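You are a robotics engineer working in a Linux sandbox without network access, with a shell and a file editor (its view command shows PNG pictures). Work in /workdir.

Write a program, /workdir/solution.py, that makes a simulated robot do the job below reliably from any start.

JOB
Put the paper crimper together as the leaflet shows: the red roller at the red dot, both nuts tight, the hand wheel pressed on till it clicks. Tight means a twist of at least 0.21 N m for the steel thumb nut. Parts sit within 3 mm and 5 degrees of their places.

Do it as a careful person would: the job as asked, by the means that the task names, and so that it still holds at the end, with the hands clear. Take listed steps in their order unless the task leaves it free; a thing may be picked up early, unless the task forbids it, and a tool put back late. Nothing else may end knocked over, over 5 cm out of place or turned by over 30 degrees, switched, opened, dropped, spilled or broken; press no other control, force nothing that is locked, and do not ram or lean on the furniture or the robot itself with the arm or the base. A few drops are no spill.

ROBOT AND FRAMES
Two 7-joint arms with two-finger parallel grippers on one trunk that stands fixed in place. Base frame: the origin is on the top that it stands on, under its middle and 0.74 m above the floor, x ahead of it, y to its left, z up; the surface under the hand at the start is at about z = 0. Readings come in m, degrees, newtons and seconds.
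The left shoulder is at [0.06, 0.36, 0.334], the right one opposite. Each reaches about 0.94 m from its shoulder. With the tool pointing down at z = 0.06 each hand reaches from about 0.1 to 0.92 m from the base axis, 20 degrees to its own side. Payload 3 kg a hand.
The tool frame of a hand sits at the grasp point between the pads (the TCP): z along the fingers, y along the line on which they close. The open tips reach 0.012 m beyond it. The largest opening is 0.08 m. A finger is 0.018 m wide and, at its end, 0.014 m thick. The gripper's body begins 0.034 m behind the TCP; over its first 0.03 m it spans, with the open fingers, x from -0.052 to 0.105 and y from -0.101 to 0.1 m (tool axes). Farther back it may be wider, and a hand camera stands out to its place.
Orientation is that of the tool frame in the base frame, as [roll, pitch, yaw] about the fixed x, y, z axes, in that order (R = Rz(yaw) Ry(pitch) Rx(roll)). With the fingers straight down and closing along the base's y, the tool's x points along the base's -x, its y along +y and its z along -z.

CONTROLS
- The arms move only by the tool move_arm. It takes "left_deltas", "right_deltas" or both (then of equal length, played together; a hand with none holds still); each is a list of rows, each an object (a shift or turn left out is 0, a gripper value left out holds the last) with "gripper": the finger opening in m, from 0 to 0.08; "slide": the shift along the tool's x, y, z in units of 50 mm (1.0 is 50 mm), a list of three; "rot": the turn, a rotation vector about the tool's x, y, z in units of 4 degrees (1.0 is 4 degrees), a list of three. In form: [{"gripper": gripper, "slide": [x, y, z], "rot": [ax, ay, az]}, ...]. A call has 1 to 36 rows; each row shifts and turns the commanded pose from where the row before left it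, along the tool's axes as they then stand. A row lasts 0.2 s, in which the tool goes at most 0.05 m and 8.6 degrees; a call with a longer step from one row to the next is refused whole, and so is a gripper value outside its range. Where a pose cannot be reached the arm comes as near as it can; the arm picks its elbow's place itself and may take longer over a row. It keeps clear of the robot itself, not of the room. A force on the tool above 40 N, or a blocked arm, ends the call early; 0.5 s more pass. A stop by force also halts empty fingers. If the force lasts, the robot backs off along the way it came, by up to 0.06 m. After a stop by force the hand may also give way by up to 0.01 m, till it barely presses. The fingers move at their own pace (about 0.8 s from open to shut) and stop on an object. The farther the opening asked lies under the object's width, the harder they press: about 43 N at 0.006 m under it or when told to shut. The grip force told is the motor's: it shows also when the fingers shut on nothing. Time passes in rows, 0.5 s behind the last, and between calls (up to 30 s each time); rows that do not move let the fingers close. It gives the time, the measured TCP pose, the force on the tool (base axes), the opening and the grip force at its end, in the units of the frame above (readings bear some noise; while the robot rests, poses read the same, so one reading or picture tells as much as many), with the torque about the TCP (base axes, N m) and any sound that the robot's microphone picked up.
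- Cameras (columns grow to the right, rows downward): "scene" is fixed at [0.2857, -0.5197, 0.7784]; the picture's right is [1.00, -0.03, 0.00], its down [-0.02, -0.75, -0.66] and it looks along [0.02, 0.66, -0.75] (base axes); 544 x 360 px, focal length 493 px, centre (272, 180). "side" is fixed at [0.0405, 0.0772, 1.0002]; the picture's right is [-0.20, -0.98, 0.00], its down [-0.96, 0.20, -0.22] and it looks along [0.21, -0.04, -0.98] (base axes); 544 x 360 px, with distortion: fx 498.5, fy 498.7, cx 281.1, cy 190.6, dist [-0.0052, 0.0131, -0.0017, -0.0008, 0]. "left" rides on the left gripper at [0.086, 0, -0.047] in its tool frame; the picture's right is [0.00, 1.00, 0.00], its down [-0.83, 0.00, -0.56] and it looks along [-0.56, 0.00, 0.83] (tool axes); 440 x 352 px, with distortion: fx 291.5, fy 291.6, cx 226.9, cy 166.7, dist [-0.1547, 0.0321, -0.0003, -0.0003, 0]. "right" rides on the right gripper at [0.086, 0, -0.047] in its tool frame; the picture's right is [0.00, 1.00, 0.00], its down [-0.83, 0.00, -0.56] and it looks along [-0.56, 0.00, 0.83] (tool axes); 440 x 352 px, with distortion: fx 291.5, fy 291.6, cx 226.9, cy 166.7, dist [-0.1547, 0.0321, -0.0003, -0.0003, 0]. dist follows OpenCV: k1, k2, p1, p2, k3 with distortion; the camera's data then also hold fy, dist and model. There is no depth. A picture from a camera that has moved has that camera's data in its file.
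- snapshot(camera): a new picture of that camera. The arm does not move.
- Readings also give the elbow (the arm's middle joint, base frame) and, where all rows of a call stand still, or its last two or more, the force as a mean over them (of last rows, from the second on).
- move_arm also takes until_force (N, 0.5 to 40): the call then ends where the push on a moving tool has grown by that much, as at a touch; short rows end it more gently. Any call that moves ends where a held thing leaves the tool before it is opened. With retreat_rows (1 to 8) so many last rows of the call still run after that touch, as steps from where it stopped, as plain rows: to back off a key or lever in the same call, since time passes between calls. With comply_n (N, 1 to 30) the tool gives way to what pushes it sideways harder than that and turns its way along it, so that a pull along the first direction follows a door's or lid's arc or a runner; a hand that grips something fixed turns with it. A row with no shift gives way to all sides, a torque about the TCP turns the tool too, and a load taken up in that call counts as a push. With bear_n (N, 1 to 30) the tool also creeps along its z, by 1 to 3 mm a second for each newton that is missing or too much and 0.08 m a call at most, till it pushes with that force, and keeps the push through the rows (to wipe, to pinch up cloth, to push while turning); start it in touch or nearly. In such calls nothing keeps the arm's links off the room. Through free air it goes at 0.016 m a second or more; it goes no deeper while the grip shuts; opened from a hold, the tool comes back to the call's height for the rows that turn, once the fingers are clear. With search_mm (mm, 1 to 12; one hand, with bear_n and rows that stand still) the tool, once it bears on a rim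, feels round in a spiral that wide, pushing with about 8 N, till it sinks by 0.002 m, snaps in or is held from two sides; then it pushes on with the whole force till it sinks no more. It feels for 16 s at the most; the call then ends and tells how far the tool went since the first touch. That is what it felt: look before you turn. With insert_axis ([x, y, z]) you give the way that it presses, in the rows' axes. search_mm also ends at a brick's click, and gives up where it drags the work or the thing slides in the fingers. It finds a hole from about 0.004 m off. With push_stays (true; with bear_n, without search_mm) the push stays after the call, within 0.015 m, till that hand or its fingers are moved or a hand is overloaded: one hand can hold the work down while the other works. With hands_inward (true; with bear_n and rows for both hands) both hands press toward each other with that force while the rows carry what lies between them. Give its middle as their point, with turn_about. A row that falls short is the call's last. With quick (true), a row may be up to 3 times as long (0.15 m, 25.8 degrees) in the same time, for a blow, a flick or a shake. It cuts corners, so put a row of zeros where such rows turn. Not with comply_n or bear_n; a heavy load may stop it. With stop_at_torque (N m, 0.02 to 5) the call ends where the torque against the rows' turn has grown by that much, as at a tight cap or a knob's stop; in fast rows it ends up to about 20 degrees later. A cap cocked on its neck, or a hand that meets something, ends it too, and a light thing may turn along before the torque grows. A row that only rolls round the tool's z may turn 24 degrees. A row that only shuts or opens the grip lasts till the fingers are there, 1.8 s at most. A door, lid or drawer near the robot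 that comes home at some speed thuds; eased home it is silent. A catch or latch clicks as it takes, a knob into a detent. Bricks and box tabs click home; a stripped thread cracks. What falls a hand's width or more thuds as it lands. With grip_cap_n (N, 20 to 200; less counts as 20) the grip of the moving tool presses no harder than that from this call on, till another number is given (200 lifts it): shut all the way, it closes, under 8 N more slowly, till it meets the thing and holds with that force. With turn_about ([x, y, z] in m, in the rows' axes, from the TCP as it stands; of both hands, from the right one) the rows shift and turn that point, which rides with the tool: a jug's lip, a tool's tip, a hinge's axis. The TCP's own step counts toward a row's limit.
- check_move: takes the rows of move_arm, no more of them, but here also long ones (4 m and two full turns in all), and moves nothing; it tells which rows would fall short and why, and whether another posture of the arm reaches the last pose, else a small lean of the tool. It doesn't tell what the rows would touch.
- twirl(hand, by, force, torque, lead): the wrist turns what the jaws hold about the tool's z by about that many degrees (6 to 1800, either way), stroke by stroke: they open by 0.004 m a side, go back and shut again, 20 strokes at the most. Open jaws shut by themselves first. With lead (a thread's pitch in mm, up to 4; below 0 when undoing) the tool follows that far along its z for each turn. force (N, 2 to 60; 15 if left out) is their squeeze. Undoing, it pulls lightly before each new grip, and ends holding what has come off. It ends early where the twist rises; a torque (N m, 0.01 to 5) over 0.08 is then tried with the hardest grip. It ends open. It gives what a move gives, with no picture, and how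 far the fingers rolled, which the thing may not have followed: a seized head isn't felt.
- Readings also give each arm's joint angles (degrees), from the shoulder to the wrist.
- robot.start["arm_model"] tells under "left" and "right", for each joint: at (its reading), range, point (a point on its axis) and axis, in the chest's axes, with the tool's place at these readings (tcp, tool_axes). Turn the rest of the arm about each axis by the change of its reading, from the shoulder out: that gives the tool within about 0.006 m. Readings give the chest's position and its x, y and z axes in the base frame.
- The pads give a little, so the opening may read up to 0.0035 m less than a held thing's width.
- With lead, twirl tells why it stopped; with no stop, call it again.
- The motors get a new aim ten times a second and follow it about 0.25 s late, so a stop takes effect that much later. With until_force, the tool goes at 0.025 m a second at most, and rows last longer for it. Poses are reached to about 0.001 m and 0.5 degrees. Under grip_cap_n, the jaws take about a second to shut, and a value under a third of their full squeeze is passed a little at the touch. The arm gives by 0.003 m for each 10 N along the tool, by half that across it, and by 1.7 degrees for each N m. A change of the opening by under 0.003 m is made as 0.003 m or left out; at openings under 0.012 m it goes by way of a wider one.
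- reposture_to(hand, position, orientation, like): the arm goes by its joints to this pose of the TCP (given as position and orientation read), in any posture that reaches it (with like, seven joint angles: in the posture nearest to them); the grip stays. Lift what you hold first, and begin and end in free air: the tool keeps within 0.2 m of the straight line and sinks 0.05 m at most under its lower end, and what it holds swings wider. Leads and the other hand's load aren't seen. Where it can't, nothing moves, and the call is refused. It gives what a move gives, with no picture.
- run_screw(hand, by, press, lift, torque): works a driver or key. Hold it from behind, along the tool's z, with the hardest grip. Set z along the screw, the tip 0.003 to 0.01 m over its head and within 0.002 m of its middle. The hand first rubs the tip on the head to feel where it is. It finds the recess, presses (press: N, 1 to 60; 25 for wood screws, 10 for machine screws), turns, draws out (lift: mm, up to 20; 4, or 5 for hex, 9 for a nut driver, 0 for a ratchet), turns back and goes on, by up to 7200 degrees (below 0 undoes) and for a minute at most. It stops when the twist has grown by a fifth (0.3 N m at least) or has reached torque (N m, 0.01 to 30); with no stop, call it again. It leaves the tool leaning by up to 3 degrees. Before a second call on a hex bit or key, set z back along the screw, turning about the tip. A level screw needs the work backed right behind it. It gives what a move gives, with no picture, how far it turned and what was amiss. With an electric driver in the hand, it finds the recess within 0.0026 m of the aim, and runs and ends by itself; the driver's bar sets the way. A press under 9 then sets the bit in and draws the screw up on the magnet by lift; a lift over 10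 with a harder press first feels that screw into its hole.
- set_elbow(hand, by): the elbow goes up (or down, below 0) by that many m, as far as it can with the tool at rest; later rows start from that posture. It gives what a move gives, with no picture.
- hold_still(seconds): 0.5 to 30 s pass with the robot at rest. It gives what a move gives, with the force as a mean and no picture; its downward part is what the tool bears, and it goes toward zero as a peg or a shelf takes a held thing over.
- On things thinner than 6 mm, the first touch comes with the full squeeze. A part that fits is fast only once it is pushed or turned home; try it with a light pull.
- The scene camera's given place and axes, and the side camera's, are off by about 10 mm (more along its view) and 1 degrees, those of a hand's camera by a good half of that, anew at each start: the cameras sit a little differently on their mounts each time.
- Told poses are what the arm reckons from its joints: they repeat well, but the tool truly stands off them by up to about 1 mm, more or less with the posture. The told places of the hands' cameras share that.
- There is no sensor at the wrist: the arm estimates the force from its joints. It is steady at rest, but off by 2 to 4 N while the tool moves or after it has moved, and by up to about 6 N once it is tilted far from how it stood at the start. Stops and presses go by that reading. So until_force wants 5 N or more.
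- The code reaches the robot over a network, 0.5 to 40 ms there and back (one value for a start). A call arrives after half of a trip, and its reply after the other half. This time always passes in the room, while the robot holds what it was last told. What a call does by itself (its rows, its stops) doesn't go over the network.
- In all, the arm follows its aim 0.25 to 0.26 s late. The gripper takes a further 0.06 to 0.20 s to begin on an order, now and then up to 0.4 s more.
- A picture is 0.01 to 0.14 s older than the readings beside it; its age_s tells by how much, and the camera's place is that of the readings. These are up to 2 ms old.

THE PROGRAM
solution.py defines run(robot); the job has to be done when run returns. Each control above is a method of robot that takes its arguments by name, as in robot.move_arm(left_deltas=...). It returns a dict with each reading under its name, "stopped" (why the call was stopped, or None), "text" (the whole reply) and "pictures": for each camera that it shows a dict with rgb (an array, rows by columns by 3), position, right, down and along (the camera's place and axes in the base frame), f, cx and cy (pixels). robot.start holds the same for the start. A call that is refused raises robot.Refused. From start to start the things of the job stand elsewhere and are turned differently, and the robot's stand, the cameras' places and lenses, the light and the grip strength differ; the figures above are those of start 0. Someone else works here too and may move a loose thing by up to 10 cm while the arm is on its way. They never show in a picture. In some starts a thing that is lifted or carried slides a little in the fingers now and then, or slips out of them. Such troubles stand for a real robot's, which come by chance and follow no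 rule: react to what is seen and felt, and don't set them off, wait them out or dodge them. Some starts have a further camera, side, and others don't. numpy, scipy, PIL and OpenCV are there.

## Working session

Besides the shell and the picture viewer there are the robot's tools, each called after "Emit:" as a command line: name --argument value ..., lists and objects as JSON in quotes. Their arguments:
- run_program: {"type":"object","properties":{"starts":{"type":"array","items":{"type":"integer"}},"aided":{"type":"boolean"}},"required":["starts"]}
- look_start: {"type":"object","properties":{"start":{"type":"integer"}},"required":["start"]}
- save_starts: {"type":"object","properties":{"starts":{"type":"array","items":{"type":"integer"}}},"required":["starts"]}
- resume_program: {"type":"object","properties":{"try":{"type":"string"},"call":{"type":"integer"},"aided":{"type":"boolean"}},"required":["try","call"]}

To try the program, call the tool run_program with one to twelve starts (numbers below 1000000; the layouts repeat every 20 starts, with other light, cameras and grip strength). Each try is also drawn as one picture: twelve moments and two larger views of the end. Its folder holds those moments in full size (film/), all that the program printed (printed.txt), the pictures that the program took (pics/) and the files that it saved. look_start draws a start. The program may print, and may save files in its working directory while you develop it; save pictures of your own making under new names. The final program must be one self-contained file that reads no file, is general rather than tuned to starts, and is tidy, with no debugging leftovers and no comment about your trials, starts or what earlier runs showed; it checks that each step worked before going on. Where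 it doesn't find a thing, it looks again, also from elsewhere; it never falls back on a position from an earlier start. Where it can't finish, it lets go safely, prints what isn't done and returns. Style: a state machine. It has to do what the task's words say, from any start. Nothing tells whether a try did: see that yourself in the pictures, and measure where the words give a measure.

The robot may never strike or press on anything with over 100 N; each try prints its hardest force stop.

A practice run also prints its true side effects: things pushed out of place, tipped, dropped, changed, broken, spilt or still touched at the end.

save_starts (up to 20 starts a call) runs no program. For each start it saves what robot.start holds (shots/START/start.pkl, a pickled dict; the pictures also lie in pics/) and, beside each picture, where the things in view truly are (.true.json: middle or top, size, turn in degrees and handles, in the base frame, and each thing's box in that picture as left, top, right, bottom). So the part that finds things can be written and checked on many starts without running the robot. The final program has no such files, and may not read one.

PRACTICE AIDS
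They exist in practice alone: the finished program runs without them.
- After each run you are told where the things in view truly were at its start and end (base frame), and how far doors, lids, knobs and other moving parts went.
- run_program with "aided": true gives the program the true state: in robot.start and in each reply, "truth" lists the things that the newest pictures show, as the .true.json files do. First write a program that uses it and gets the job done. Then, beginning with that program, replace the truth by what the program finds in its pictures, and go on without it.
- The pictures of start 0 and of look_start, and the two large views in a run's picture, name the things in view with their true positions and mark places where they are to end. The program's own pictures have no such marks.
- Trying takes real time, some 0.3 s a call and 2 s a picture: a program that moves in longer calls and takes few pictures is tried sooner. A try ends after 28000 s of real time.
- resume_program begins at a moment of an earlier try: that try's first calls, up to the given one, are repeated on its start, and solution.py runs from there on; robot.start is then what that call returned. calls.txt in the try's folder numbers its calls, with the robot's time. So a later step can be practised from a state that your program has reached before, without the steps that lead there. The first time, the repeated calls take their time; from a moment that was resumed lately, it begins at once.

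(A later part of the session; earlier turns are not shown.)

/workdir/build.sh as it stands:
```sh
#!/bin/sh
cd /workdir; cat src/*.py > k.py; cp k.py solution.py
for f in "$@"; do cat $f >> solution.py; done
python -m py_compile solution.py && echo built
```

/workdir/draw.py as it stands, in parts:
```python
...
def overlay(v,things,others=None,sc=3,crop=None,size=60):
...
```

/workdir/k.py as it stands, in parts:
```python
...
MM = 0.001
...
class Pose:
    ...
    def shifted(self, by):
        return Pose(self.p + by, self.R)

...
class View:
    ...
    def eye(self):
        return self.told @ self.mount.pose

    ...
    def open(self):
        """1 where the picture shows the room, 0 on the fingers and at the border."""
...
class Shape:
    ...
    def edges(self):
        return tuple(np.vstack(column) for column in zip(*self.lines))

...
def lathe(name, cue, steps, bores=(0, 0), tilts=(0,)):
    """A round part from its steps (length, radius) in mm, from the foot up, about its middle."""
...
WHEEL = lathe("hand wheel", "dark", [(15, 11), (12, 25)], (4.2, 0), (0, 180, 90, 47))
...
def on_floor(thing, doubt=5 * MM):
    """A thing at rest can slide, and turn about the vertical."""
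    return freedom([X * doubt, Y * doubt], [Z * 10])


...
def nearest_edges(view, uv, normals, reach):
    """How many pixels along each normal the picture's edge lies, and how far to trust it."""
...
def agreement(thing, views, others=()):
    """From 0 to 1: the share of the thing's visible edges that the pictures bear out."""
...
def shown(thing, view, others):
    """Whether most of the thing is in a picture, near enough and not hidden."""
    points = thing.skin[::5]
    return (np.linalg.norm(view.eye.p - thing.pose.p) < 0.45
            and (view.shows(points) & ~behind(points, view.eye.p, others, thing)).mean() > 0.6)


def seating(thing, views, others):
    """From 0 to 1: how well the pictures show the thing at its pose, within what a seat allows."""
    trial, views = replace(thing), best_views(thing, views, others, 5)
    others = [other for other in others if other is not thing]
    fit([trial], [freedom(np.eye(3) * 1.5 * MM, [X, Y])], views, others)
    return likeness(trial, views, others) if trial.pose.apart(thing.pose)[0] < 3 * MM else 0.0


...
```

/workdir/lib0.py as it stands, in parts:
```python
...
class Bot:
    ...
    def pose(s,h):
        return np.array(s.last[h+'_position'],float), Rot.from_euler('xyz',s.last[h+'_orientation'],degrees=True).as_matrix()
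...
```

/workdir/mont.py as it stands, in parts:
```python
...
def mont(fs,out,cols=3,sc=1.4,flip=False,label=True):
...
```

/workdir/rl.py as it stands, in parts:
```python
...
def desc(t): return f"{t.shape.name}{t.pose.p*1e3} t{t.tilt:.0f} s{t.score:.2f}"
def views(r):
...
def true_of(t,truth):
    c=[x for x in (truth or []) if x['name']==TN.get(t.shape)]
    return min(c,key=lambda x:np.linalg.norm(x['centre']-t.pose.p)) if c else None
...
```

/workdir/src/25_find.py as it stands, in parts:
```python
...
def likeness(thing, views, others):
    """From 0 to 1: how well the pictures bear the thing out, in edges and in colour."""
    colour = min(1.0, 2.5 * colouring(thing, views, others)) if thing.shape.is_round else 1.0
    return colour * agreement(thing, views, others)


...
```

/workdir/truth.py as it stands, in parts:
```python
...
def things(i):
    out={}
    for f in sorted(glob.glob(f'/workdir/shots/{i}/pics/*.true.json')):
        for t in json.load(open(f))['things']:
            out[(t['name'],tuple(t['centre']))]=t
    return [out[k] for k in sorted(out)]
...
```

```bash
cd /workdir && cat src/70_bench.py src/20_fit.py
```

```text
# ---------------------------------------------------------------- what is known of the bench

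@dataclass(frozen=True)
class Seat:
    """The place of a part in the crimper: x along the base and the height of its middle, in mm.

    A part that has to be fastened first comes to rest higher by slack.
    """

    label: str
    shape: Shape
    x: float
    height: float
    slack: float = 0.0


# The leaflet's steps in their order; within a step the order is free.
STEPS = [[Seat("lower bush", BUSH, x, 19) for x in (-15.5, 15.5)],
         [Seat("red roller", DRIVE, -15.5, 69)],
         [Seat("idle roller", IDLER, 15.5, 62)],
         [Seat("sleeve", SLEEVE, x, 58) for x in (-66, 66)],
         [Seat("plate", PLATE, 0, 103)],
         [Seat("upper bush", BUSH, x, 109) for x in (-15.5, 15.5)],
         [Seat("thumb nut", NUT, x, 117, 7.3) for x in (-66, 66)],
         [Seat("hand wheel", WHEEL, -15.5, 132.9, 1.2)]]
SEATS = [seat for step in STEPS for seat in step]


def level_gaps(points, others):
    """For each point the distance to the nearest of the others, seen from above."""
    return cKDTree(others[:, :2]).query(points[:, :2])[0]


class Bench:
    """The things on the bench, as far as the pictures have shown them."""

    def __init__(self):
        self.things = []
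        self.base = None
        self.dot_seen = False
        self.clutter = NO_POINTS
        self.walls = np.array(NEAREST_WALLS)
        self.backdrop = None
        self.refuted = []

    def others(self, *left_out):
        return [thing for thing in self.things if thing not in left_out]

    def loose(self, shape=None):
        return [thing for thing in self.things if thing.shape in KIT and not thing.fixed and shape in (None, thing.shape)]

    def around(self, things=None):
        skins = [thing.skin for thing in (self.things if things is None else things)]
        return Surroundings(np.vstack([self.clutter, *skins]), self.walls, self.backdrop)

    def seated(self, seat):
        """The part as it is to sit in the crimper."""
        place = self.base.pose.place(seat.x * MM * X) * (1, 1, 0) + seat.height * MM * Z
        return Thing(seat.shape, Pose(place, self.base.pose.R), fixed=True, score=1.0)

    def occupant(self, seat):
        place = self.seated(seat).pose.p
        return next((thing for thing in self.things if thing.fixed and thing.shape is seat.shape
                     and np.linalg.norm(thing.pose.p - place) < 0.01), None)

    def open_seats(self):
        """The seats that are still empty in the first step that has any."""
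        return next(filter(None, ([seat for seat in step if not self.occupant(seat)] for step in STEPS)), [])

    def learn(self, views):
        """Finds what stands fast, and from that how the cameras sit. Tells whether the base was found."""
        mounts = list(dict.fromkeys(view.mount for view in views))
        for mount in mounts:
            mount.grey = np.median([view.table_colour() for view in views if view.mount is mount], axis=0)
        bases = guess_slabs(views, BASE)
        slabs = bases + guess_slabs(views, PLATE, bases) + guess_slabs(views, BLOCK, (), 2)
        for mount in mounts:
            trial = [replace(slab) for slab in slabs]
            fit(trial, [on_floor(slab) for slab in trial], [view for view in views if view.mount is mount], trial,
                (12, 8, 5, 3, 2, 1.5, 1, 1), mount)
        fit(trial, [on_floor(slab) for slab in trial], views, trial)
        for slab in trial:
            slab.score = agreement(slab, views, trial)
        if not bases or trial[0].score < BELIEVED:
            return False
        self.base = replace(trial[0], fixed=True)
        self.things = [self.base] + [slab for slab in trial[1:] if slab.score > BELIEVED]
        leaflet = find_leaflet(views, self.base, self.things)
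        self.things.append(leaflet)
        self.walls = np.array([leaflet.skin[:, 0].max() + 5 * MM, find_wall(views, self.things)])
        self.backdrop = Surroundings(leaflet.skin, self.walls)
        return True

    def check(self, views):
        """Fits the loose things that the pictures show, and forgets those that are gone. Gives these."""
        gone = []
        for thing in [thing for thing in self.things if not thing.fixed]:
            others = self.others(thing)
            clear = [view for view in views if shown(thing, view, others)]
            if not clear:
                continue
            trial, clear = replace(thing), best_views(thing, clear, others, 5)
            fit([trial], [on_floor(trial)], clear, others)
            if agreement(trial, clear, others) < SUSPECTED or likeness(trial, clear, others) < SUSPECTED / 2:
                gone.append(thing)
            elif len(clear) > 2:
                thing.pose = trial.pose
        self.things = self.others(*gone)
        return [thing for thing in gone if thing.score > BELIEVED]

    def check_crimper(self, views):
        """Forgets the seated parts that have left their seats, and takes in those that have fallen into theirs."""
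        for thing in filter(None, map(self.occupant, SEATS)):
            clear = [view for view in views if shown(thing, view, self.things)]
            if len(clear) > 2 and seating(thing, clear, self.things) < SUSPECTED / 2:
                self.things.remove(thing)
        for seat in self.open_seats():
            part = self.seated(seat)
            part = Thing(part.shape, part.pose.shifted(seat.slack * MM * Z), fixed=not seat.slack)
            part.score = seating(part, views, self.things)
            if part.score > BELIEVED and self.missing(part.shape) and not overlaps(part, self.loose()):
                self.things.append(part)

    def missing(self, shape):
        return {BLOCK: 2, **KIT}[shape] - sum(thing.shape is shape and thing.score > BELIEVED for thing in self.things)

    def complete(self, views):
        """Looks for the red dot and for the parts that are not known yet, or only suspected."""
        self.things = [thing for thing in self.things if thing.fixed or thing.score > BELIEVED]
        for shape in filter(self.missing, (BLOCK, *KIT)):
            refuted = [other.pose.p for other in self.refuted if other.shape is shape]
            found = [thing for thing in find_parts(views, shape, self.things, self.missing(shape) + len(refuted))
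                     if thing.score > SURE or all(flat(place - thing.pose.p) > 0.012 for place in refuted)]
            self.things += found[:self.missing(shape)]
        for sleeve in self.loose(SLEEVE):
            peg = replace(resting(PEG, sleeve.pose.p, sleeve.foot), fixed=True)
            if upright(sleeve) and sleeve.foot > 0.02 and not overlaps_peg(peg, self.things):
                self.things.append(peg)
        self.look_for_dot(views)

    def look_for_dot(self, views):
        side = None if self.dot_seen else find_dot(views, self.base, self.things)
        if side == 1:
            self.base.pose = Pose(self.base.pose.p, self.base.pose.R @ about(Z, 180))
        self.dot_seen = self.dot_seen or side is not None

    def resting_on(self, thing):
        """The loose parts that lie on the thing."""
        return [other for other in self.loose() if other is not thing and other.foot > thing.pose.p[2]
                and level_gaps(other.skin, thing.skin).min() < 3 * MM]

    def blocking(self, seat):
        """The loose parts that are in the way of a seat's part."""
        part = self.seated(seat)
        return [other for other in self.loose()
                if other.top > part.foot and level_gaps(other.skin, part.skin).min() < 2 * MM]

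    def free_places(self, thing, count=8):
        """Some places on the bare table with much room around them, neither at the crimper nor far off."""
        places = GRID[::6, ::6].reshape(-1, 3)
        taken = np.vstack([self.clutter, *[other.skin for other in self.others(thing)]])
        room = np.minimum(level_gaps(places, taken), (self.walls - places[:, :2]).min(1) - 0.1)
        room = np.minimum(room, np.minimum(level_gaps(places, self.base.skin) - 0.04, places[:, 0] - 0.14))
        room[np.linalg.norm(places - self.base.pose.p, axis=1) > 0.33] = 0.0
        worth = np.minimum(room, 0.08) - 0.08 * np.linalg.norm(places - thing.pose.p, axis=1)
        worth[room < np.linalg.norm(thing.shape.skin[:, :2], axis=1).max() + 0.012] = -np.inf
        chosen = []
        while len(chosen) < count and worth.max() > -np.inf:
            chosen.append(places[worth.argmax()])
            worth[np.linalg.norm(places - chosen[-1], axis=1) < 0.08] = -np.inf
        return chosen


def overlaps_peg(peg, things):
    return any(thing.shape is PEG and flat(thing.pose.p - peg.pose.p) < 0.01 for thing in things)


def shown(thing, view, others):
    """Whether most of the thing is in a picture, near enough and not hidden."""
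    points = thing.skin[::5]
    return (np.linalg.norm(view.eye.p - thing.pose.p) < 0.45
            and (view.shows(points) & ~behind(points, view.eye.p, others, thing)).mean() > 0.6)


def seating(thing, views, others):
    """From 0 to 1: how well the pictures show the thing at its pose, within what a seat allows."""
    trial, views = replace(thing), best_views(thing, views, others, 5)
    others = [other for other in others if other is not thing]
    fit([trial], [freedom(np.eye(3) * 1.5 * MM, [X, Y])], views, others)
    return likeness(trial, views, others) if trial.pose.apart(thing.pose)[0] < 3 * MM else 0.0


def sag(thing, view):
    """How far a held thing has slid down in the fingers, by the picture of that hand's camera."""
    drops, across = np.arange(-2, 12, 0.5) * MM, view.tool.R[:, 1]
    match = [max(agreement(replace(thing, pose=thing.pose.shifted(aside * MM * across - drop * Z)), [view])
                 for aside in (-0.5, 0, 0.5)) for drop in drops]
    return drops[np.argmax(match)] if max(match) > np.median(match) + 0.08 else 0.0


# ---------------------------------------------------------------- fitting shapes to pictures

def freedom(shifts=(), spins=()):
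    """The ways in which a fit may move a thing, as columns scaled to the doubt in each.

    Shifts are vectors in m, spins are vectors in degrees.
    """
    return np.array([np.r_[shift, 0, 0, 0] for shift in shifts]
                    + [np.r_[0, 0, 0, np.radians(spin)] for spin in spins]).reshape(-1, 6).T


def on_floor(thing, doubt=5 * MM):
    """A thing at rest can slide, and turn about the vertical."""
    return freedom([X * doubt, Y * doubt], [Z * 10])


def any_way(thing):
    """A thing that leans on another can also rise and tip."""
    return np.hstack([on_floor(thing), freedom([Z * 2 * MM], [X * 6, Y * 6])])


def behind(points, eye, others, thing):
    """Which of the thing's points the other things hide from an eye."""
    hidden = np.zeros(len(points), bool)
    others = [other for other in others if other is not thing]
    offsets = np.array([other.pose.p for other in others]).reshape(-1, 3) - eye
    sight = thing.pose.p - eye
    gaps = np.linalg.norm(offsets - np.clip(offsets @ sight / (sight @ sight), 0, 1)[:, None] * sight, axis=1)
    for other, gap in zip(others, gaps):
        if gap < other.shape.size + thing.shape.size:
            hidden |= other.shape.hides(other.pose.local(points), other.pose.local(eye), -0.5 * MM)
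    return hidden


def visible_edges(thing, view, others):
    """The thing's edges in a picture: points, pixels, normals, and pixels per metre along x, y, z."""
    own_eye = thing.pose.local(view.eye.p)
    points, tangents = thing.shape.outline(own_eye)
    keep = ~thing.shape.hides(points, own_eye, -0.25 * MM)
    points, tangents = thing.pose.place(points[keep]), tangents[keep] @ thing.pose.R.T
    uv, slopes = view.slopes(points)
    keep = (sample(view.open, uv) > 0.9) & ~behind(points, view.eye.p, others, thing)
    along = unit(np.einsum("ni,nij->nj", tangents[keep], slopes[keep]))
    return points[keep], uv[keep], along[:, ::-1] * [1, -1], slopes[keep]


def alignment(view, uv, normals):
    """From -1 to 1: whether the picture has an edge across these normals at these pixels."""
    grain, across, down = sample(view.grain, uv), normals[..., 0], normals[..., 1]
    return grain[..., 0] * (across ** 2 - down ** 2) + 2 * grain[..., 1] * across * down


def nearest_edges(view, uv, normals, reach):
    """How many pixels along each normal the picture's edge lies, and how far to trust it."""
    steps = np.arange(-math.ceil(3 * reach) - 2, math.ceil(3 * reach) + 3) / 2
    profile = sample(view.image, uv[:, None] + steps[:, None] * normals[:, None])
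    rise = np.sqrt(((profile[:, 2:] - profile[:, :-2]) ** 2).mean(2))
    before, here, after = rise[:, :-2], rise[:, 1:-1], rise[:, 2:]
    appeal = (here >= before) * (here > after) * np.sqrt(here) * np.exp(-0.5 * (steps[2:-2] / reach) ** 2)
    best = np.arange(len(uv)), appeal.argmax(1)
    bend = np.maximum(2 * here[best] - before[best] - after[best], 1e-6)
    offsets = steps[2:-2][best[1]] + np.clip((after[best] - before[best]) / bend, -1, 1) / 4
    trust = np.maximum(alignment(view, uv + offsets[:, None] * normals, normals), 0) * (appeal[best] > 0)
    return offsets, trust


def shifted_edges(view, uv, normals, reach):
    """As nearest_edges, but all edges are shifted together, which holds over many pixels."""
    shifts = np.mgrid[-reach:reach + 1, -reach:reach + 1].reshape(2, -1).T
    match = alignment(view, uv + shifts[:, None], normals)
    best = (match.mean(1) - 0.03 * (shifts ** 2).sum(1) / reach ** 2).argmax()
    return normals @ shifts[best], np.maximum(match[best], 0)


def fit(things, ways, views, others=(), reaches=(3, 2, 1.5, 1, 1), mount=None):
    """Moves the things, each in its ways, till their edges match the pictures; with them a mount."""
    ends = np.cumsum([0] + [way.shape[1] for way in ways] + [6 if mount else 0])
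    moved = np.zeros(ends[-1])
    if mount:
        moved[-6:] = mount.error / MOUNT_DOUBT
    for reach in reaches:
        normal, pull = np.eye(len(moved)), -moved.copy()
        for (i, thing), view in itertools.product(enumerate(things), views):
            points, uv, normals, slopes = visible_edges(thing, view, others)
            if len(points) < 6:
                continue
            offsets, trust = (shifted_edges if reach > 3 else nearest_edges)(view, uv, normals, reach)
            rate = np.einsum("nij,nj->ni", slopes, normals)
            J = np.zeros((len(points), len(moved)))
            J[:, ends[i]:ends[i + 1]] = np.hstack([rate, np.cross(points - thing.pose.p, rate)]) @ ways[i]
            if view.mount is mount:
                eye = view.eye
                J[:, -6:] = -np.hstack([rate @ eye.R, np.cross(points - eye.p, rate) @ eye.R]) * MOUNT_DOUBT
            weight = trust / (1 + (offsets / (0.7 * reach)) ** 2)
            normal += J.T @ (J * weight[:, None])
            pull += J.T @ (weight * offsets)
        step = np.linalg.solve(normal, pull)
        moved += step
        for i, thing in enumerate(things):
            change = ways[i] @ step[ends[i]:ends[i + 1]]
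            thing.pose = Pose(thing.pose.p + change[:3], turn(change[3:]) @ thing.pose.R)
        if mount:
            mount.correct(moved[-6:] * MOUNT_DOUBT)


def agreement(thing, views, others=()):
    """From 0 to 1: the share of the thing's visible edges that the pictures bear out."""
    total, count = 0.0, 10
    for view in views:
        _, uv, normals, _ = visible_edges(thing, view, others)
        if len(uv):
            offsets, trust = nearest_edges(view, uv, normals, 1.0)
            total += (trust * np.exp(-0.5 * (offsets / 0.8) ** 2)).sum()
            count += len(uv)
    return total / count


def best_shift(thing, shifts, views, others=()):
    """The shift among those given at which the edges match best, and how well they do."""
    total, count = np.zeros(len(shifts)), 10
    for view in views:
        _, uv, normals, slopes = visible_edges(thing, view, others)
        if len(uv):
            total += alignment(view, uv + np.tensordot(shifts, slopes, (1, 1)), normals).sum(1)
            count += len(uv)
    return shifts[total.argmax()], total.max() / count


def lattice(*spans):
    """All sums of steps along some directions; each span is (direction, reach, step)."""
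    lines = [np.arange(-round(reach / step), round(reach / step) + 1)[:, None] * step * direction
             for direction, reach, step in spans]
    return np.array([sum(parts) for parts in itertools.product(*lines)])
```

```bash
cd /workdir && cat src/05_dims.py | head -3 >/dev/null; cat src/15_shapes.py; cat draw.py mont.py
```

```text
# ---------------------------------------------------------------- the parts

def circle(x, y, z, radius, step=1.6 * MM):
    """Points on a level circle and their tangents."""
    angles = np.linspace(0, 2 * np.pi, max(16, round(2 * np.pi * radius / step)), endpoint=False)
    cos, sin, zero = np.cos(angles), np.sin(angles), np.zeros_like(angles)
    return np.stack([x + radius * cos, y + radius * sin, z + zero], 1), np.stack([-sin, cos, zero], 1)


def segment(a, b, step=4 * MM):
    """Points along a straight edge and their tangents."""
    a, b = np.array(a, float), np.array(b, float)
    count = max(2, round(np.linalg.norm(b - a) / step))
    shares = (np.arange(count)[:, None] + 0.5) / count
    return a + shares * (b - a), np.tile(unit(b - a), (count, 1))


def rim(half_x, half_y, z, corner):
    """The four straight sides of a level rectangle with rounded corners."""
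    return ([segment((corner - half_x, y, z), (half_x - corner, y, z)) for y in (-half_y, half_y)]
            + [segment((x, corner - half_y, z), (x, half_y - corner, z)) for x in (-half_x, half_x)])


@dataclass(eq=False)
class Shape:
    """A rigid thing as upright cylinders (x, y, bottom, top, radius), boxes and visible edges."""

    name: str
    cue: str
    rounds: np.ndarray
    boxes: np.ndarray
    lines: list
    tilts: tuple = (0,)
    is_round: bool = False

    @cached_property
    def edges(self):
        return tuple(np.vstack(column) for column in zip(*self.lines))

    @cached_property
    def skin(self):
        """Points all over the surface, closer together than a finger is thick."""
        points = []
        for x, y, bottom, top, radius in self.rounds:
            heights = np.linspace(bottom, top, math.ceil((top - bottom) / (4 * MM)) + 1)
            points += [circle(x, y, z, radius, 4 * MM)[0] for z in heights]
            points += [circle(x, y, z, r, 5 * MM)[0] for z in (bottom, top)
                       for r in np.arange(radius - 5 * MM, 0, -5 * MM)]
        for low, high in self.boxes:
            step = 10 * MM if (high - low).max() > 0.3 else 5 * MM
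            ticks = [np.linspace(a, b, math.ceil((b - a) / step) + 1) for a, b in zip(low, high)]
            grid = np.stack(np.meshgrid(*ticks), -1).reshape(-1, 3)
            points.append(grid[((grid == low) | (grid == high)).any(1)])
        return np.vstack(points)

    @cached_property
    def size(self):
        return np.linalg.norm(self.skin, axis=1).max()

    @cached_property
    def half(self):
        return self.skin[:, 2].max()

    @property
    def is_small(self):
        return self.is_round and bool(self.half < 0.03)

    @cached_property
    def radius(self):
        return self.rounds[:, 4].max()

    @cached_property
    def body(self):
        """The outer corners of the cylinders and boxes, each part by itself."""
        return ([np.vstack([circle(x, y, z, radius, 1.0)[0] for z in (bottom, top)])
                 for x, y, bottom, top, radius in self.rounds] + [box_corners(box) for box in self.boxes])

    def outline(self, eye):
        """The edges as seen from eye, with the contour lines of the cylinders."""
        lines = [self.edges]
        for x, y, bottom, top, radius in self.rounds:
            away = math.hypot(eye[0] - x, eye[1] - y)
            if away > 1.5 * radius:
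                for side in (1, -1):
                    angle = math.atan2(eye[1] - y, eye[0] - x) + side * math.acos(radius / away)
                    foot = (x + radius * math.cos(angle), y + radius * math.sin(angle))
                    lines.append(segment((*foot, bottom), (*foot, top), 2 * MM))
        return tuple(np.vstack(column) for column in zip(*lines))

    def holds(self, points):
        """Which of the points lie inside this shape."""
        inside = ((points[:, None] > self.boxes[:, 0]) & (points[:, None] < self.boxes[:, 1])).all(2).any(1)
        for x, y, bottom, top, radius in self.rounds:
            inside |= (np.hypot(points[:, 0] - x, points[:, 1] - y) < radius) & (bottom < points[:, 2]) & (points[:, 2] < top)
        return inside

    def hides(self, points, eye, grow):
        """Which of the points lie behind this shape, seen from eye."""
        ray = eye - points
        ray[np.abs(ray) < 1e-9] = 1e-9
        hidden = np.zeros(len(points), bool)
        for x, y, bottom, top, radius in self.rounds:
            u, v = points[:, 0] - x, points[:, 1] - y
            a = ray[:, 0] ** 2 + ray[:, 1] ** 2
            middle = -(u * ray[:, 0] + v * ray[:, 1]) / a
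            spread = np.sqrt(np.maximum(middle ** 2 - (u * u + v * v - (radius + grow) ** 2) / a, 0))
            ends = np.sort((np.array([[bottom - grow], [top + grow]]) - points[:, 2]) / ray[:, 2], 0)
            hidden |= np.maximum(np.maximum(ends[0], middle - spread), 0) < np.minimum(ends[1], middle + spread)
        for low, high in self.boxes:
            a, b = (low - grow - points) / ray, (high + grow - points) / ray
            hidden |= np.maximum(np.minimum(a, b).max(1), 0) < np.maximum(a, b).min(1)
        return hidden


def lathe(name, cue, steps, bores=(0, 0), tilts=(0,)):
    """A round part from its steps (length, radius) in mm, from the foot up, about its middle."""
    levels = np.cumsum([0] + [length for length, _ in steps]) * MM
    levels -= levels[-1] / 2
    rounds = np.array([(0, 0, levels[i], levels[i + 1], radius * MM) for i, (_, radius) in enumerate(steps)])
    lines = [circle(0, 0, z, radius) for _, _, bottom, top, radius in rounds for z in (bottom, top)]
    lines += [circle(0, 0, z, bore * MM) for z, bore in zip(levels[[0, -1]], bores) if bore]
    return Shape(name, cue, rounds, np.zeros((0, 2, 3)), lines, tilts, is_round=True)


def slab(name, cue, size, corner, marks, rounds=(), boxes=()):
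    """A flat part from its size, the circles (x, y, radius) on its top and what is added, in mm."""
    half = np.array(size) * MM / 2
    lines = rim(half[0], half[1], half[2], corner * MM) + rim(half[0], half[1], -half[2], corner * MM)
    lines += [circle(x * MM, y * MM, half[2], radius * MM) for x, y, radius in marks]
    return Shape(name, cue, np.array(rounds).reshape(-1, 5) * MM,
                 np.array([(-half, half), *np.array(boxes).reshape(-1, 2, 3) * MM]), lines)


# The base's x runs from the red roller's hole to the other one.
BASE = slab("base", "green", (168, 64, 18), 4, [(-15.5, 0, 7.1), (15.5, 0, 7.1)],
            rounds=[(x, 0, 9, 115, 4) for x in (-66, 66)], boxes=[((-106, -11, -9), (106, 11, -5))])
PLATE = slab("plate", "green", (164, 40, 10), 9, [(-66, 0, 4.9), (-15.5, 0, 7.1), (15.5, 0, 7.1), (66, 0, 4.9)])
BLOCK = slab("parts block", "wood", (110, 110, 26), 5, [(x, y, 6.5) for x in (-31, 31) for y in (-31, 31)])
LEAFLET = slab("leaflet", "paper", (328, 420, 2), 0, [])
BUSH = lathe("bush", "brass", [(7, 5.9), (9, 10.4)], (4.4, 4.4), (0, 180, 90, 57))
NUT = lathe("nut", "pale", [(7.5, 8.2), (10.5, 13.7)], (4.5, 4.5), (0, 180, 90, 54))
BRASS_NUT = replace(NUT, name="brass nut", cue="brass", tilts=(0,))
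WHEEL = lathe("hand wheel", "dark", [(15, 11), (12, 25)], (4.2, 0), (0, 180, 90, 47))
SLEEVE = lathe("sleeve", "dark", [(80, 8.8)], (4.5, 4.5), (0, 90))
DRIVE = lathe("red roller", "red", [(20, 4), (70, 15), (34, 4)], tilts=(0, 90, 180))
IDLER = lathe("idle roller", "pale", [(20, 4), (70, 15), (20, 4)], tilts=(0, 90))
PEG = lathe("peg", "pale", [(18, 4)])
KIT = {PLATE: 1, DRIVE: 1, SLEEVE: 2, WHEEL: 1, IDLER: 1, BUSH: 4, NUT: 2}


@dataclass(eq=False)
class Thing:
    shape: Shape
    pose: Pose
    fixed: bool = False
    score: float = 0.0
    inspected: bool = False

    @property
    def skin(self):
        return self.pose.place(self.shape.skin)

    @property
    def tilt(self):
        return angle_between(self.pose.axis, Z)

    @property
    def foot(self):
        return self.skin[:, 2].min()

    @property
    def top(self):
        return self.skin[:, 2].max()


def resting(shape, place, floor, tilt=0.0, yaw=0.0):
    """The shape lying on a floor with its middle over place and its top leaning toward yaw."""
    R = about(Z, yaw) @ about(Y, tilt)
    return Thing(shape, Pose(np.array([place[0], place[1], floor - (shape.skin @ R[2]).min()]), R))
from k import *
def overlay(v,things,others=None,sc=3,crop=None,size=60):
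    im=cv2.resize(np.clip(v.image[:,:,::-1]*130,0,255).astype(np.uint8),None,fx=sc,fy=sc,interpolation=cv2.INTER_CUBIC)
    for t in things:
        _,uv,_,_=visible_edges(t,v,things if others is None else others)
        for u in (uv+0.5)*sc-0.5: cv2.circle(im,(int(round(u[0]*8)),int(round(u[1]*8))),6,(255,0,255),-1,cv2.LINE_AA,3)
    if crop is not None:
        c=v.project(np.array(crop))*sc; im=cv2.copyMakeBorder(im,*[size*sc]*4,0)
        x,y=np.clip(c.astype(int),0,[440*sc,352*sc]); im=im[y:y+2*size*sc,x:x+2*size*sc]
    return np.ascontiguousarray(im)
import pickle,cv2,numpy as np,glob,sys
def load(f):
    if f.endswith('.pkl'): return pickle.load(open(f,'rb'))[0]['rgb'][:,:,::-1]
    return cv2.imread(f)
def mont(fs,out,cols=3,sc=1.4,flip=False,label=True):
    ims=[]
    for f in fs:
        im=load(f) if isinstance(f,str) else f
        if flip: im=im[::-1,::-1]
        im=cv2.resize(np.ascontiguousarray(im),None,fx=sc,fy=sc,interpolation=cv2.INTER_CUBIC)
        if label and isinstance(f,str): cv2.putText(im,f.split('/')[-1],(5,18),0,0.6,(0,255,255),1)
        ims.append(im)
    H=max(i.shape[0] for i in ims);W=max(i.shape[1] for i in ims)
    rows=(len(ims)+cols-1)//cols
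    M=np.zeros((rows*H,cols*W,3),np.uint8)
    for k,im in enumerate(ims): M[k//cols*H:k//cols*H+im.shape[0],k%cols*W:k%cols*W+im.shape[1]]=im
    cv2.imwrite(out,M)
if __name__=='__main__':
    mont(sys.argv[4:],sys.argv[1],int(sys.argv[2]),float(sys.argv[3]))
```

```bash
cd /workdir && export OMP_NUM_THREADS=1 OPENBLAS_NUM_THREADS=1 && cat src/25_find.py && cat > t21.py <<'E'
from rl import *; from draw import *; from mont import mont
V=[v for v in views('027_start1') if v.tag=='verify']
ims=[]
for v in V[-4:]:
    t=v.things[-1]; ims.append(overlay(v,[t],v.things,3,t.pose.p,70)); print(desc(t),agreement(t,[v],v.things),likeness(t,[v],v.things))
mont(ims,'/tmp/m.png',4,0.8)
E
timeout 200 python t21.py
```

```text
# ---------------------------------------------------------------- finding things

CELL = 2.5 * MM
GRID = np.stack(np.meshgrid(np.arange(*AREA[0], CELL), np.arange(*AREA[1], CELL), [0.0], indexing="ij"), -1)[:, :, 0]


def consensus(views, cue, layers, known=()):
    """For some layers of points: how much the pictures agree that this material is there."""
    total, seen = np.zeros((2, *layers.shape[:-1]), np.float32)
    for view in views:
        shown = view.open_without(known)
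        votes = sample(np.dstack([shown * view.cue(cue), shown]), view.project(layers))
        total += votes[..., 0]
        seen += votes[..., 1]
    return total / (seen + 0.5)


def levels(heights, grid=GRID):
    return np.array([grid + height * Z for height in heights], np.float32)


def rectangles(material, half, count):
    """The best rectangular patches of a map that have these half sides, as (place, yaw)."""
    material = material.copy()
    reach = math.ceil((np.linalg.norm(half) + 12 * MM) / CELL)
    offsets = np.stack(np.mgrid[-reach:reach + 1, -reach:reach + 1], -1) * CELL
    matches = []
    for yaw in range(0, 180, 4):
        beyond = (np.abs(offsets @ about(Z, yaw)[:2, :2]) - half).max(-1)
        inside, around = beyond < 0, (beyond > 3 * MM) & (beyond < 12 * MM)
        matches.append(cv2.filter2D(material, -1, inside / inside.sum() - 0.7 * around / around.sum(),
                                    borderType=cv2.BORDER_CONSTANT))
    match, yaws = np.max(matches, 0), 4 * np.argmax(matches, 0)
    for _ in range(count):
        cell = np.unravel_index(match.argmax(), match.shape)
        if match[cell] < 0.15:
            return
        yield GRID[cell], yaws[cell]
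        match[(np.abs((GRID - GRID[cell]) @ about(Z, yaws[cell]))[..., :2] < half + half.min()).all(-1)] = 0


def guess_slabs(views, shape, known=(), count=1):
    """First guesses of a flat shape's pose on the table."""
    material = consensus(views, shape.cue, levels([2 * shape.boxes[0, 1, 2]]), known)[0]
    return [resting(shape, place, 0.0, yaw=yaw) for place, yaw in rectangles(material, shape.boxes[0, 1, :2], count)]


def peaks(material, width, count):
    """The places of a map's highest hills of about that width."""
    smooth = cv2.GaussianBlur(material, (0, 0), 0.25 * width / CELL)
    tops = np.argwhere((smooth == ndimage.maximum_filter(smooth, round(width / CELL))) & (smooth > 0.2))
    return [GRID[tuple(cell)] for cell in sorted(tops, key=lambda cell: -smooth[tuple(cell)])[:count]]


def floors_under(place, known, margin=0.0):
    """The heights at which something may lie at a place: the table, and the tops of flat things there."""
    floors = {0.0}
    for thing in known:
        if thing.shape in (BASE, PLATE, BLOCK):
            offset = np.abs(thing.pose.local(place * (1, 1, 0) + thing.pose.p[2] * Z))
            floors |= {round(thing.pose.p[2] + high[2], 3) for _, high in thing.shape.boxes
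                       if (offset[:2] < high[:2] + margin).all()}
    return sorted(floors)


def ways_to_lie(shape, place, known):
    """Two lists of guesses for a small round part at a place: the likely ones, and the rest."""
    floors = floors_under(place, known, shape.radius)
    stacked = [2 * other.half for other in (BUSH, NUT, WHEEL)]
    return ([resting(shape, place, floor) for floor in floors + stacked],
            [resting(shape, place, floor, tilt, yaw) for floor in floors for tilt in shape.tilts[1:]
             for yaw in (range(0, 360, 15) if tilt % 180 else [0])])


def ways_to_stand(shape, place, known):
    """As ways_to_lie for a long round part; a roller may stand with its shaft in a hole."""
    floors = floors_under(place, known, 8 * MM)
    floors += [floor - 20 * MM for floor in floors if floor > 20 * MM and shape is not SLEEVE]
    return ([resting(shape, place, floor, tilt) for floor in floors for tilt in shape.tilts if tilt != 90],)


def guess_rounds(views, shape, known, count):
    """First guesses of a round shape's pose: for each likely place, the ways it may lie there."""
    alike = [thing for thing in known if thing.shape is LEAFLET
             or thing.shape.is_round and shape.cue in (thing.shape.cue, "pale")]
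    if shape.is_small:
        yield from (ways_to_lie(shape, thing.pose.p, known) for thing in known
                    if thing.shape.is_round and not thing.fixed and abs(thing.foot - 2 * shape.half) < 2.5 * MM
                    and floors_under(thing.pose.p, known, thing.shape.radius) == [0.0])
        floors = [0.0, 0.01, 0.018, 0.026] + [thing.top for thing in known if thing.shape is PLATE and thing.fixed]
        material = consensus(views, shape.cue, levels(np.array(floors) + 1.6 * shape.half), alike).max(0)
        yield from (ways_to_lie(shape, place, known) for place in peaks(material, 2 * shape.radius, count))
        return
    maps = consensus(views, shape.cue, levels([shape.radius, 0.04, 0.06, 0.08]), alike)
    yield from (ways_to_stand(shape, place, known) for place in peaks(maps[1:].mean(0), 2 * shape.radius, count))
    bottom, top = shape.rounds[shape.rounds[:, 4].argmax(), 2:4]
    for place, yaw in rectangles(maps[0], np.array([(top - bottom) / 2, shape.radius]), count):
        yield ([resting(shape, place - (top + bottom) / 2 * heading(way), floor, 90, way)
                for floor in floors_under(place, known) for way in yaw + np.array([-4, 0, 4, 176, 180, 184])],)


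def best_views(thing, views, others, count):
    """The pictures that show most of the thing, and largest."""
    views = [view for view in views if view.shows(thing.skin[::9]).any()]
    worth = [len(visible_edges(thing, view, others)[0]) / np.linalg.norm(view.eye.p - thing.pose.p) for view in views]
    return [views[i] for i in np.argsort(worth)[::-1][:count] if worth[i] > 0]


def colouring(thing, views, others):
    """From 0 to 1: how much of a round thing's thickest part has the colour of its material."""
    x, y, bottom, top, radius = thing.shape.rounds[thing.shape.rounds[:, 4].argmax()]
    heights = np.linspace(bottom, top, 7)[1:-1]
    points = thing.pose.place(np.vstack([circle(x, y, z, 0.75 * radius, 1.0)[0] for z in heights]))
    votes = [[0.0]]
    for view in views:
        keep = view.shows(points) & ~behind(points, view.eye.p, others, thing)
        votes.append(sample(view.cue(thing.shape.cue), view.project(points))[keep])
    return np.concatenate(votes).mean()


def likeness(thing, views, others):
    """From 0 to 1: how well the pictures bear the thing out, in edges and in colour."""
    colour = min(1.0, 2.5 * colouring(thing, views, others)) if thing.shape.is_round else 1.0
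    return colour * agreement(thing, views, others)


def overlaps(thing, others):
    """Whether a good part of the thing would lie inside another."""
    points = thing.pose.p + 0.8 * (thing.skin[::3] - thing.pose.p)
    return any(other.shape.holds(other.pose.local(points)).mean() > 0.15
               for other in others if other is not thing and other.shape is not PEG)


def settle(rounds, views, known):
    """Fits the guesses for one place, a list at a time till one is sure, and gives the best or None."""
    shifts = lattice((X, 9 * MM, 1.5 * MM), (Y, 9 * MM, 1.5 * MM))
    views = best_views(max(rounds[0], key=lambda guess: guess.foot), views, known, 7)
    results = []
    for guesses in rounds if views else ():
        tried = []
        for guess in guesses:
            shift, match = best_shift(guess, shifts, views, known)
            tried.append((match, Thing(guess.shape, guess.pose.shifted(shift))))
        tried = [thing for _, thing in sorted(tried, key=lambda pair: -pair[0])]
        for thing in {*tried[:2], *{round(thing.tilt): thing for thing in tried[::-1]}.values()}:
            fit([thing], [on_floor(thing)], views, known, (2, 1.5, 1, 1))
            thing.score = 0.0 if overlaps(thing, known) else likeness(thing, views, known)
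            results.append(thing)
        best = max(results, key=lambda thing: thing.score, default=None)
        if best and best.score > SURE + 0.05:
            return best
    if not results or best.score < 0.8 * SUSPECTED:
        return None
    leaning = replace(best)
    fit([leaning], [any_way(leaning)], views, known, (3, 2, 2, 1.5, 1, 1))
    leaning.score = likeness(leaning, views, known)
    return leaning if leaning.score > best.score + 0.08 and not overlaps(leaning, known) else best


def find_parts(views, shape, known, count):
    """Up to count parts of that shape besides those known, best first."""
    if shape.is_round:
        places = guess_rounds(views, shape, known, count + 5)
    else:
        places = (([replace(guess, pose=guess.pose.shifted(floor * Z)) for floor in floors_under(guess.pose.p, known)],)
                  for guess in guess_slabs(views, shape, known, count + 2))
    found = []
    for rounds in places:
        thing = settle(rounds, views, known)
        if thing and thing.score > SUSPECTED and not mistaken(thing, views, known):
            found = [other for other in found if other.score > thing.score or not overlaps(other, [thing])]
            found += [] if overlaps(thing, found) else [thing]
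        if sum(other.score > SURE for other in found) >= count:
            break
    return sorted(found, key=lambda thing: -thing.score)[:count]


def mistaken(thing, views, known):
    """Whether a supposed bush looks more like a brass nut, which is no part of this kit."""
    if thing.shape is not BUSH or thing.score > SURE:
        return False
    rival = settle([[resting(BRASS_NUT, thing.pose.p, 0.0)]], views, known)
    return rival is not None and rival.score > thing.score


def find_dot(views, base, known):
    """The side of the base's x (1 or -1) on which the red dot is; None if no dot shows."""
    places = list(itertools.product((1, -1), (1, -1)))
    spots = np.array([circle(15.5 * MM * side, 22 * MM * edge, 9 * MM, 2 * MM)[0] for side, edge in places])
    redness = consensus(views, "red", base.pose.place(spots), [thing for thing in known if thing is not base]).mean(1)
    return places[redness.argmax()][0] if redness.max() > 0.3 + np.sort(redness)[-2] else None


def line_match(views, points, direction, known=()):
    """How well the pictures show an edge along direction, for each row of points."""
    total, seen = np.zeros((2, *points.shape[:-2]))
    for view in views:
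        uv = view.project(points)
        normals = unit(view.project(points + MM * direction) - uv)[..., ::-1] * [1, -1]
        shown = sample(view.open_without(known), uv) * (view.eye.local(points)[..., 2] > 0.05)
        total += (shown * alignment(view, uv, normals)).sum(-1)
        seen += shown.sum(-1)
    return total / (seen + 0.3 * points.shape[-2])


def first_hill(values):
    """The index of the first hill that is nearly as high as the highest."""
    foot = np.argmax(values > 0.6 * values.max())
    return foot + np.argmax(values[foot:foot + 4])


def find_leaflet(views, base, known):
    """The easel behind the base, by its foot line, its two side edges and its green pictures."""
    starts = base.pose.p * (1, 1, 0) + np.arange(0.09, 0.24, MM)[:, None] * X
    yaws = np.arange(-6.0, 6.1, 0.5)
    along = np.array([heading(90 + yaw) for yaw in yaws])[:, None, None]
    match = line_match(views, starts[:, None] + np.linspace(-0.14, 0.14, 30)[:, None] * along, along, known)
    row = match.max(1).argmax()
    R = about(Z, yaws[row]) @ about(Y, LEAFLET_LEAN - 90)
    length, width = 2 * LEAFLET.boxes[0, 1, :2]
    feet = starts[first_hill(match[row])] + np.arange(-width, width, MM)[:, None] * R[:, 1]
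    face = feet[:, None] + np.linspace(0.0, 0.15, 25)[:, None] * R[:, 0]
    sides = ndimage.maximum_filter1d(line_match(views, face, R[:, 0], known), 5)
    green = np.cumsum(consensus(views, "green", face, known).sum(1))
    apart = round(width / MM)
    between = green[apart:] - green[:-apart]
    middle = feet[(sides[apart:] + sides[:-apart] + between / (between.max() + 1e-6)).argmax() + apart // 2]
    return Thing(LEAFLET, Pose(middle + length / 2 * R[:, 0], R), fixed=True)


def find_wall(views, known):
    """The y of the foot of the wall on the left, as far out as the table can be seen."""
    ys = NEAREST_WALLS[1] + np.arange(-0.06, 0.17, MM)
    match = line_match(views, ys[:, None, None] * Y + np.linspace(0.2, 0.6, 40)[:, None] * X, X, known)
    return ys[first_hill(match)]


def find_clutter(views, known):
    """Points of whatever else stands on the bench: all pictures show something unknown there."""
    layers = levels(np.arange(0.015, 0.14, 0.015), GRID[::3, ::3])
    busy = consensus(views, "busy", layers, known) > 0.6
    points = layers[ndimage.binary_opening(np.logical_and.accumulate(busy), np.ones((1, 2, 2)))]
    apart = cKDTree(np.vstack([thing.skin[:, :2] for thing in known])).query(points[:, :2])[0]
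    return points[apart > 0.03]
bush[408.5 141.2 109.1] t0 s0.00 0.3857943825246798 0.3857943825246798
nut[407.2  58.9 124.5] t1 s0.00 0.0979845106509431 0.06705528916111875
nut[407.6 191.  124.7] t0 s0.00 0.10184506011122757 0.06748670704284276
hand wheel[407.9 110.6 132.6] t0 s0.00 0.11293943053685357 0.11293943053685357
```

View /tmp/m.png

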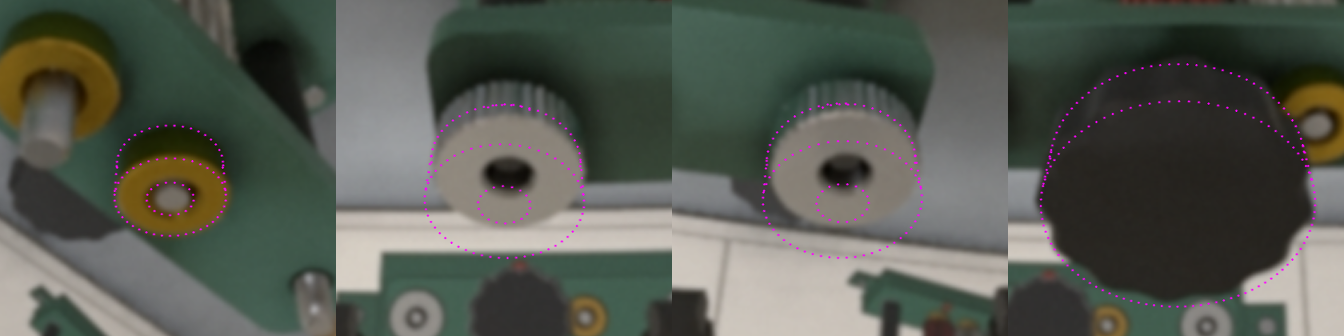

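```bash
cd /workdir && export OMP_NUM_THREADS=1 OPENBLAS_NUM_THREADS=1 && python - <<'E'
import re
def sub(f,a,b,n=1):
    s=open(f).read(); assert s.count(a)>=1,(f,a); assert n!=1 or s.count(a)==1,(f,a,s.count(a)); open(f,'w').write(s.replace(a,b))
open('/workdir/ed.py','w').write('''def sub(f,a,b,n=1):
    f='/workdir/src/'+[x for x in __import__('os').listdir('/workdir/src') if x.startswith(f)][0]
    s=open(f).read(); assert s.count(a)==n,(f,a,s.count(a)); open(f,'w').write(s.replace(a,b))
def between(f,a,b,new):
    f='/workdir/src/'+[x for x in __import__('os').listdir('/workdir/src') if x.startswith(f)][0]
    s=open(f).read(); assert s.count(a)==1,(f,a,s.count(a)); i=s.index(a); k=s.index(b,i+len(a)); open(f,'w').write(s[:i]+new+s[k:])
''')
E
python - <<'E'
from ed import *
sub('15','''    """A rigid thing as upright cylinders (x, y, bottom, top, radius), boxes and visible edges."""
''','''    """A rigid thing as upright cylinders (x, y, bottom, top, radius), boxes and visible edges.

    It can rest at some tilts, and its true edges stand off those of the model by its roughness.
    """
''')
sub('15','''    is_round: bool = False
''','''    is_round: bool = False
    roughness: float = 0.0
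''')
sub('15','WHEEL = lathe("hand wheel", "dark", [(15, 11), (12, 25)], (4.2, 0), (0, 180, 90, 47))','WHEEL = replace(lathe("hand wheel", "dark", [(15, 11), (12, 25)], (4.2, 0), (0, 180, 90, 47)), roughness=1.2 * MM)')
sub('20','''def fit(things''','''def blur(thing, view):
    """The thing's roughness in pixels."""
    return min(3.0, thing.shape.roughness * view.focal[0] / np.linalg.norm(view.eye.p - thing.pose.p))


def fit(things''')
sub('20','''            offsets, trust = (shifted_edges if reach > 3 else nearest_edges)(view, uv, normals, reach)
''','''            span = max(reach, blur(thing, view))
            offsets, trust = (shifted_edges if span > 3 else nearest_edges)(view, uv, normals, span)
''')
sub('20','(offsets / (0.7 * reach))','(offsets / (0.7 * span))')
sub('20','''            offsets, trust = nearest_edges(view, uv, normals, 1.0)
            total += (trust * np.exp(-0.5 * (offsets / 0.8) ** 2)).sum()''','''            span = max(1.0, blur(thing, view))
            offsets, trust = nearest_edges(view, uv, normals, span)
            total += (trust * np.exp(-0.5 * (offsets / (0.8 * span)) ** 2)).sum()''')
E
./build.sh && cat > t22.py <<'E'
from rl import *
V=views('027_start1')
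for v in V:
    for t in v.things:
        if t.shape is WHEEL and shown(t,v,v.things) and (v.tag=='verify' or np.linalg.norm(v.eye.p-t.pose.p)<.25):
            out=[]
            for r in (0,1.2):
                WHEEL.roughness=r*MM; u=replace(t); fit([u],[on_floor(u)],[v],v.things); x=true_of(u,v.truth)
                w=replace(t,pose=t.pose.shifted(np.array([.008,.008,0]))); w2=replace(t,pose=t.pose.shifted(np.array([0,0,.008])))
                out.append('%.2f %s off %.2f up %.2f seat %.2f'%(agreement(u,[v],v.things),(u.pose.p-x['centre'])*1e3,agreement(w,[v],v.things),seating(w2,[v],[o for o in v.things if o is not t]),seating(t,[v],v.things)))
            print(v.tag,'%.2f'%np.linalg.norm(v.eye.p-t.pose.p),*out,sep=' | ')
E
timeout 200 python t22.py
```

```text
built
approach | 0.17 | 0.34 [-1.4 -0.4 -0.5] off 0.13 up 0.09 seat 0.35 | 0.46 [-1.4 -0.5 -0.5] off 0.17 up 0.17 seat 0.48
verify | 0.17 | 0.38 [-0.8 -1.7 -0.5] off 0.02 up 0.12 seat 0.40 | 0.52 [-0.9 -1.8 -0.5] off 0.04 up 0.20 seat 0.53
insert | 0.19 | 0.37 [-1.  -2.1 -0.5] off 0.03 up 0.19 seat 0.48 | 0.51 [-1.2 -2.4 -0.5] off 0.06 up 0.23 seat 0.59
verify | 0.21 | 0.44 [-0.8 -2.  -0.5] off 0.02 up 0.14 seat 0.45 | 0.53 [-0.8 -2.  -0.5] off 0.03 up 0.18 seat 0.54
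approach | 0.24 | 0.40 [-1.3 -1.3 -0.5] off 0.07 up 0.14 seat 0.41 | 0.49 [-1.4 -1.4 -0.5] off 0.10 up 0.18 seat 0.49
verify | 0.28 | 0.46 [-2.  -0.7 -0.5] off 0.05 up 0.18 seat 0.48 | 0.51 [-2.  -0.7 -0.5] off 0.07 up 0.21 seat 0.51
verify | 0.26 | 0.50 [-1.6 -1.5 -0.5] off 0.12 up 0.21 seat 0.52 | 0.56 [-1.6 -1.5 -0.5] off 0.14 up 0.25 seat 0.57
verify | 0.30 | 0.50 [-1.9 -1.9 -0.5] off 0.07 up 0.16 seat 0.53 | 0.52 [-1.9 -1.9 -0.5] off 0.08 up 0.17 seat 0.54
verify | 0.27 | 0.49 [-1.5 -1.6 -0.5] off 0.07 up 0.14 seat 0.53 | 0.55 [-1.5 -1.6 -0.5] off 0.07 up 0.16 seat 0.57
approach | 0.24 | 0.35 [ 0.4 -0.4 -0.5] off 0.12 up 0.00 seat 0.35 | 0.42 [ 0.3 -0.5 -0.5] off 0.17 up 0.00 seat 0.45
approach | 0.14 | 0.33 [ 1.2  0.3 -0.5] off 0.05 up 0.13 seat 0.33 | 0.49 [ 1.1  0.3 -0.5] off 0.10 up 0.25 seat 0.51
verify | 0.14 | 0.24 [-1.6  0.2 -0.4] off 0.03 up 0.13 seat 0.25 | 0.40 [-1.6  0.2 -0.4] off 0.07 up 0.18 seat 0.43
```

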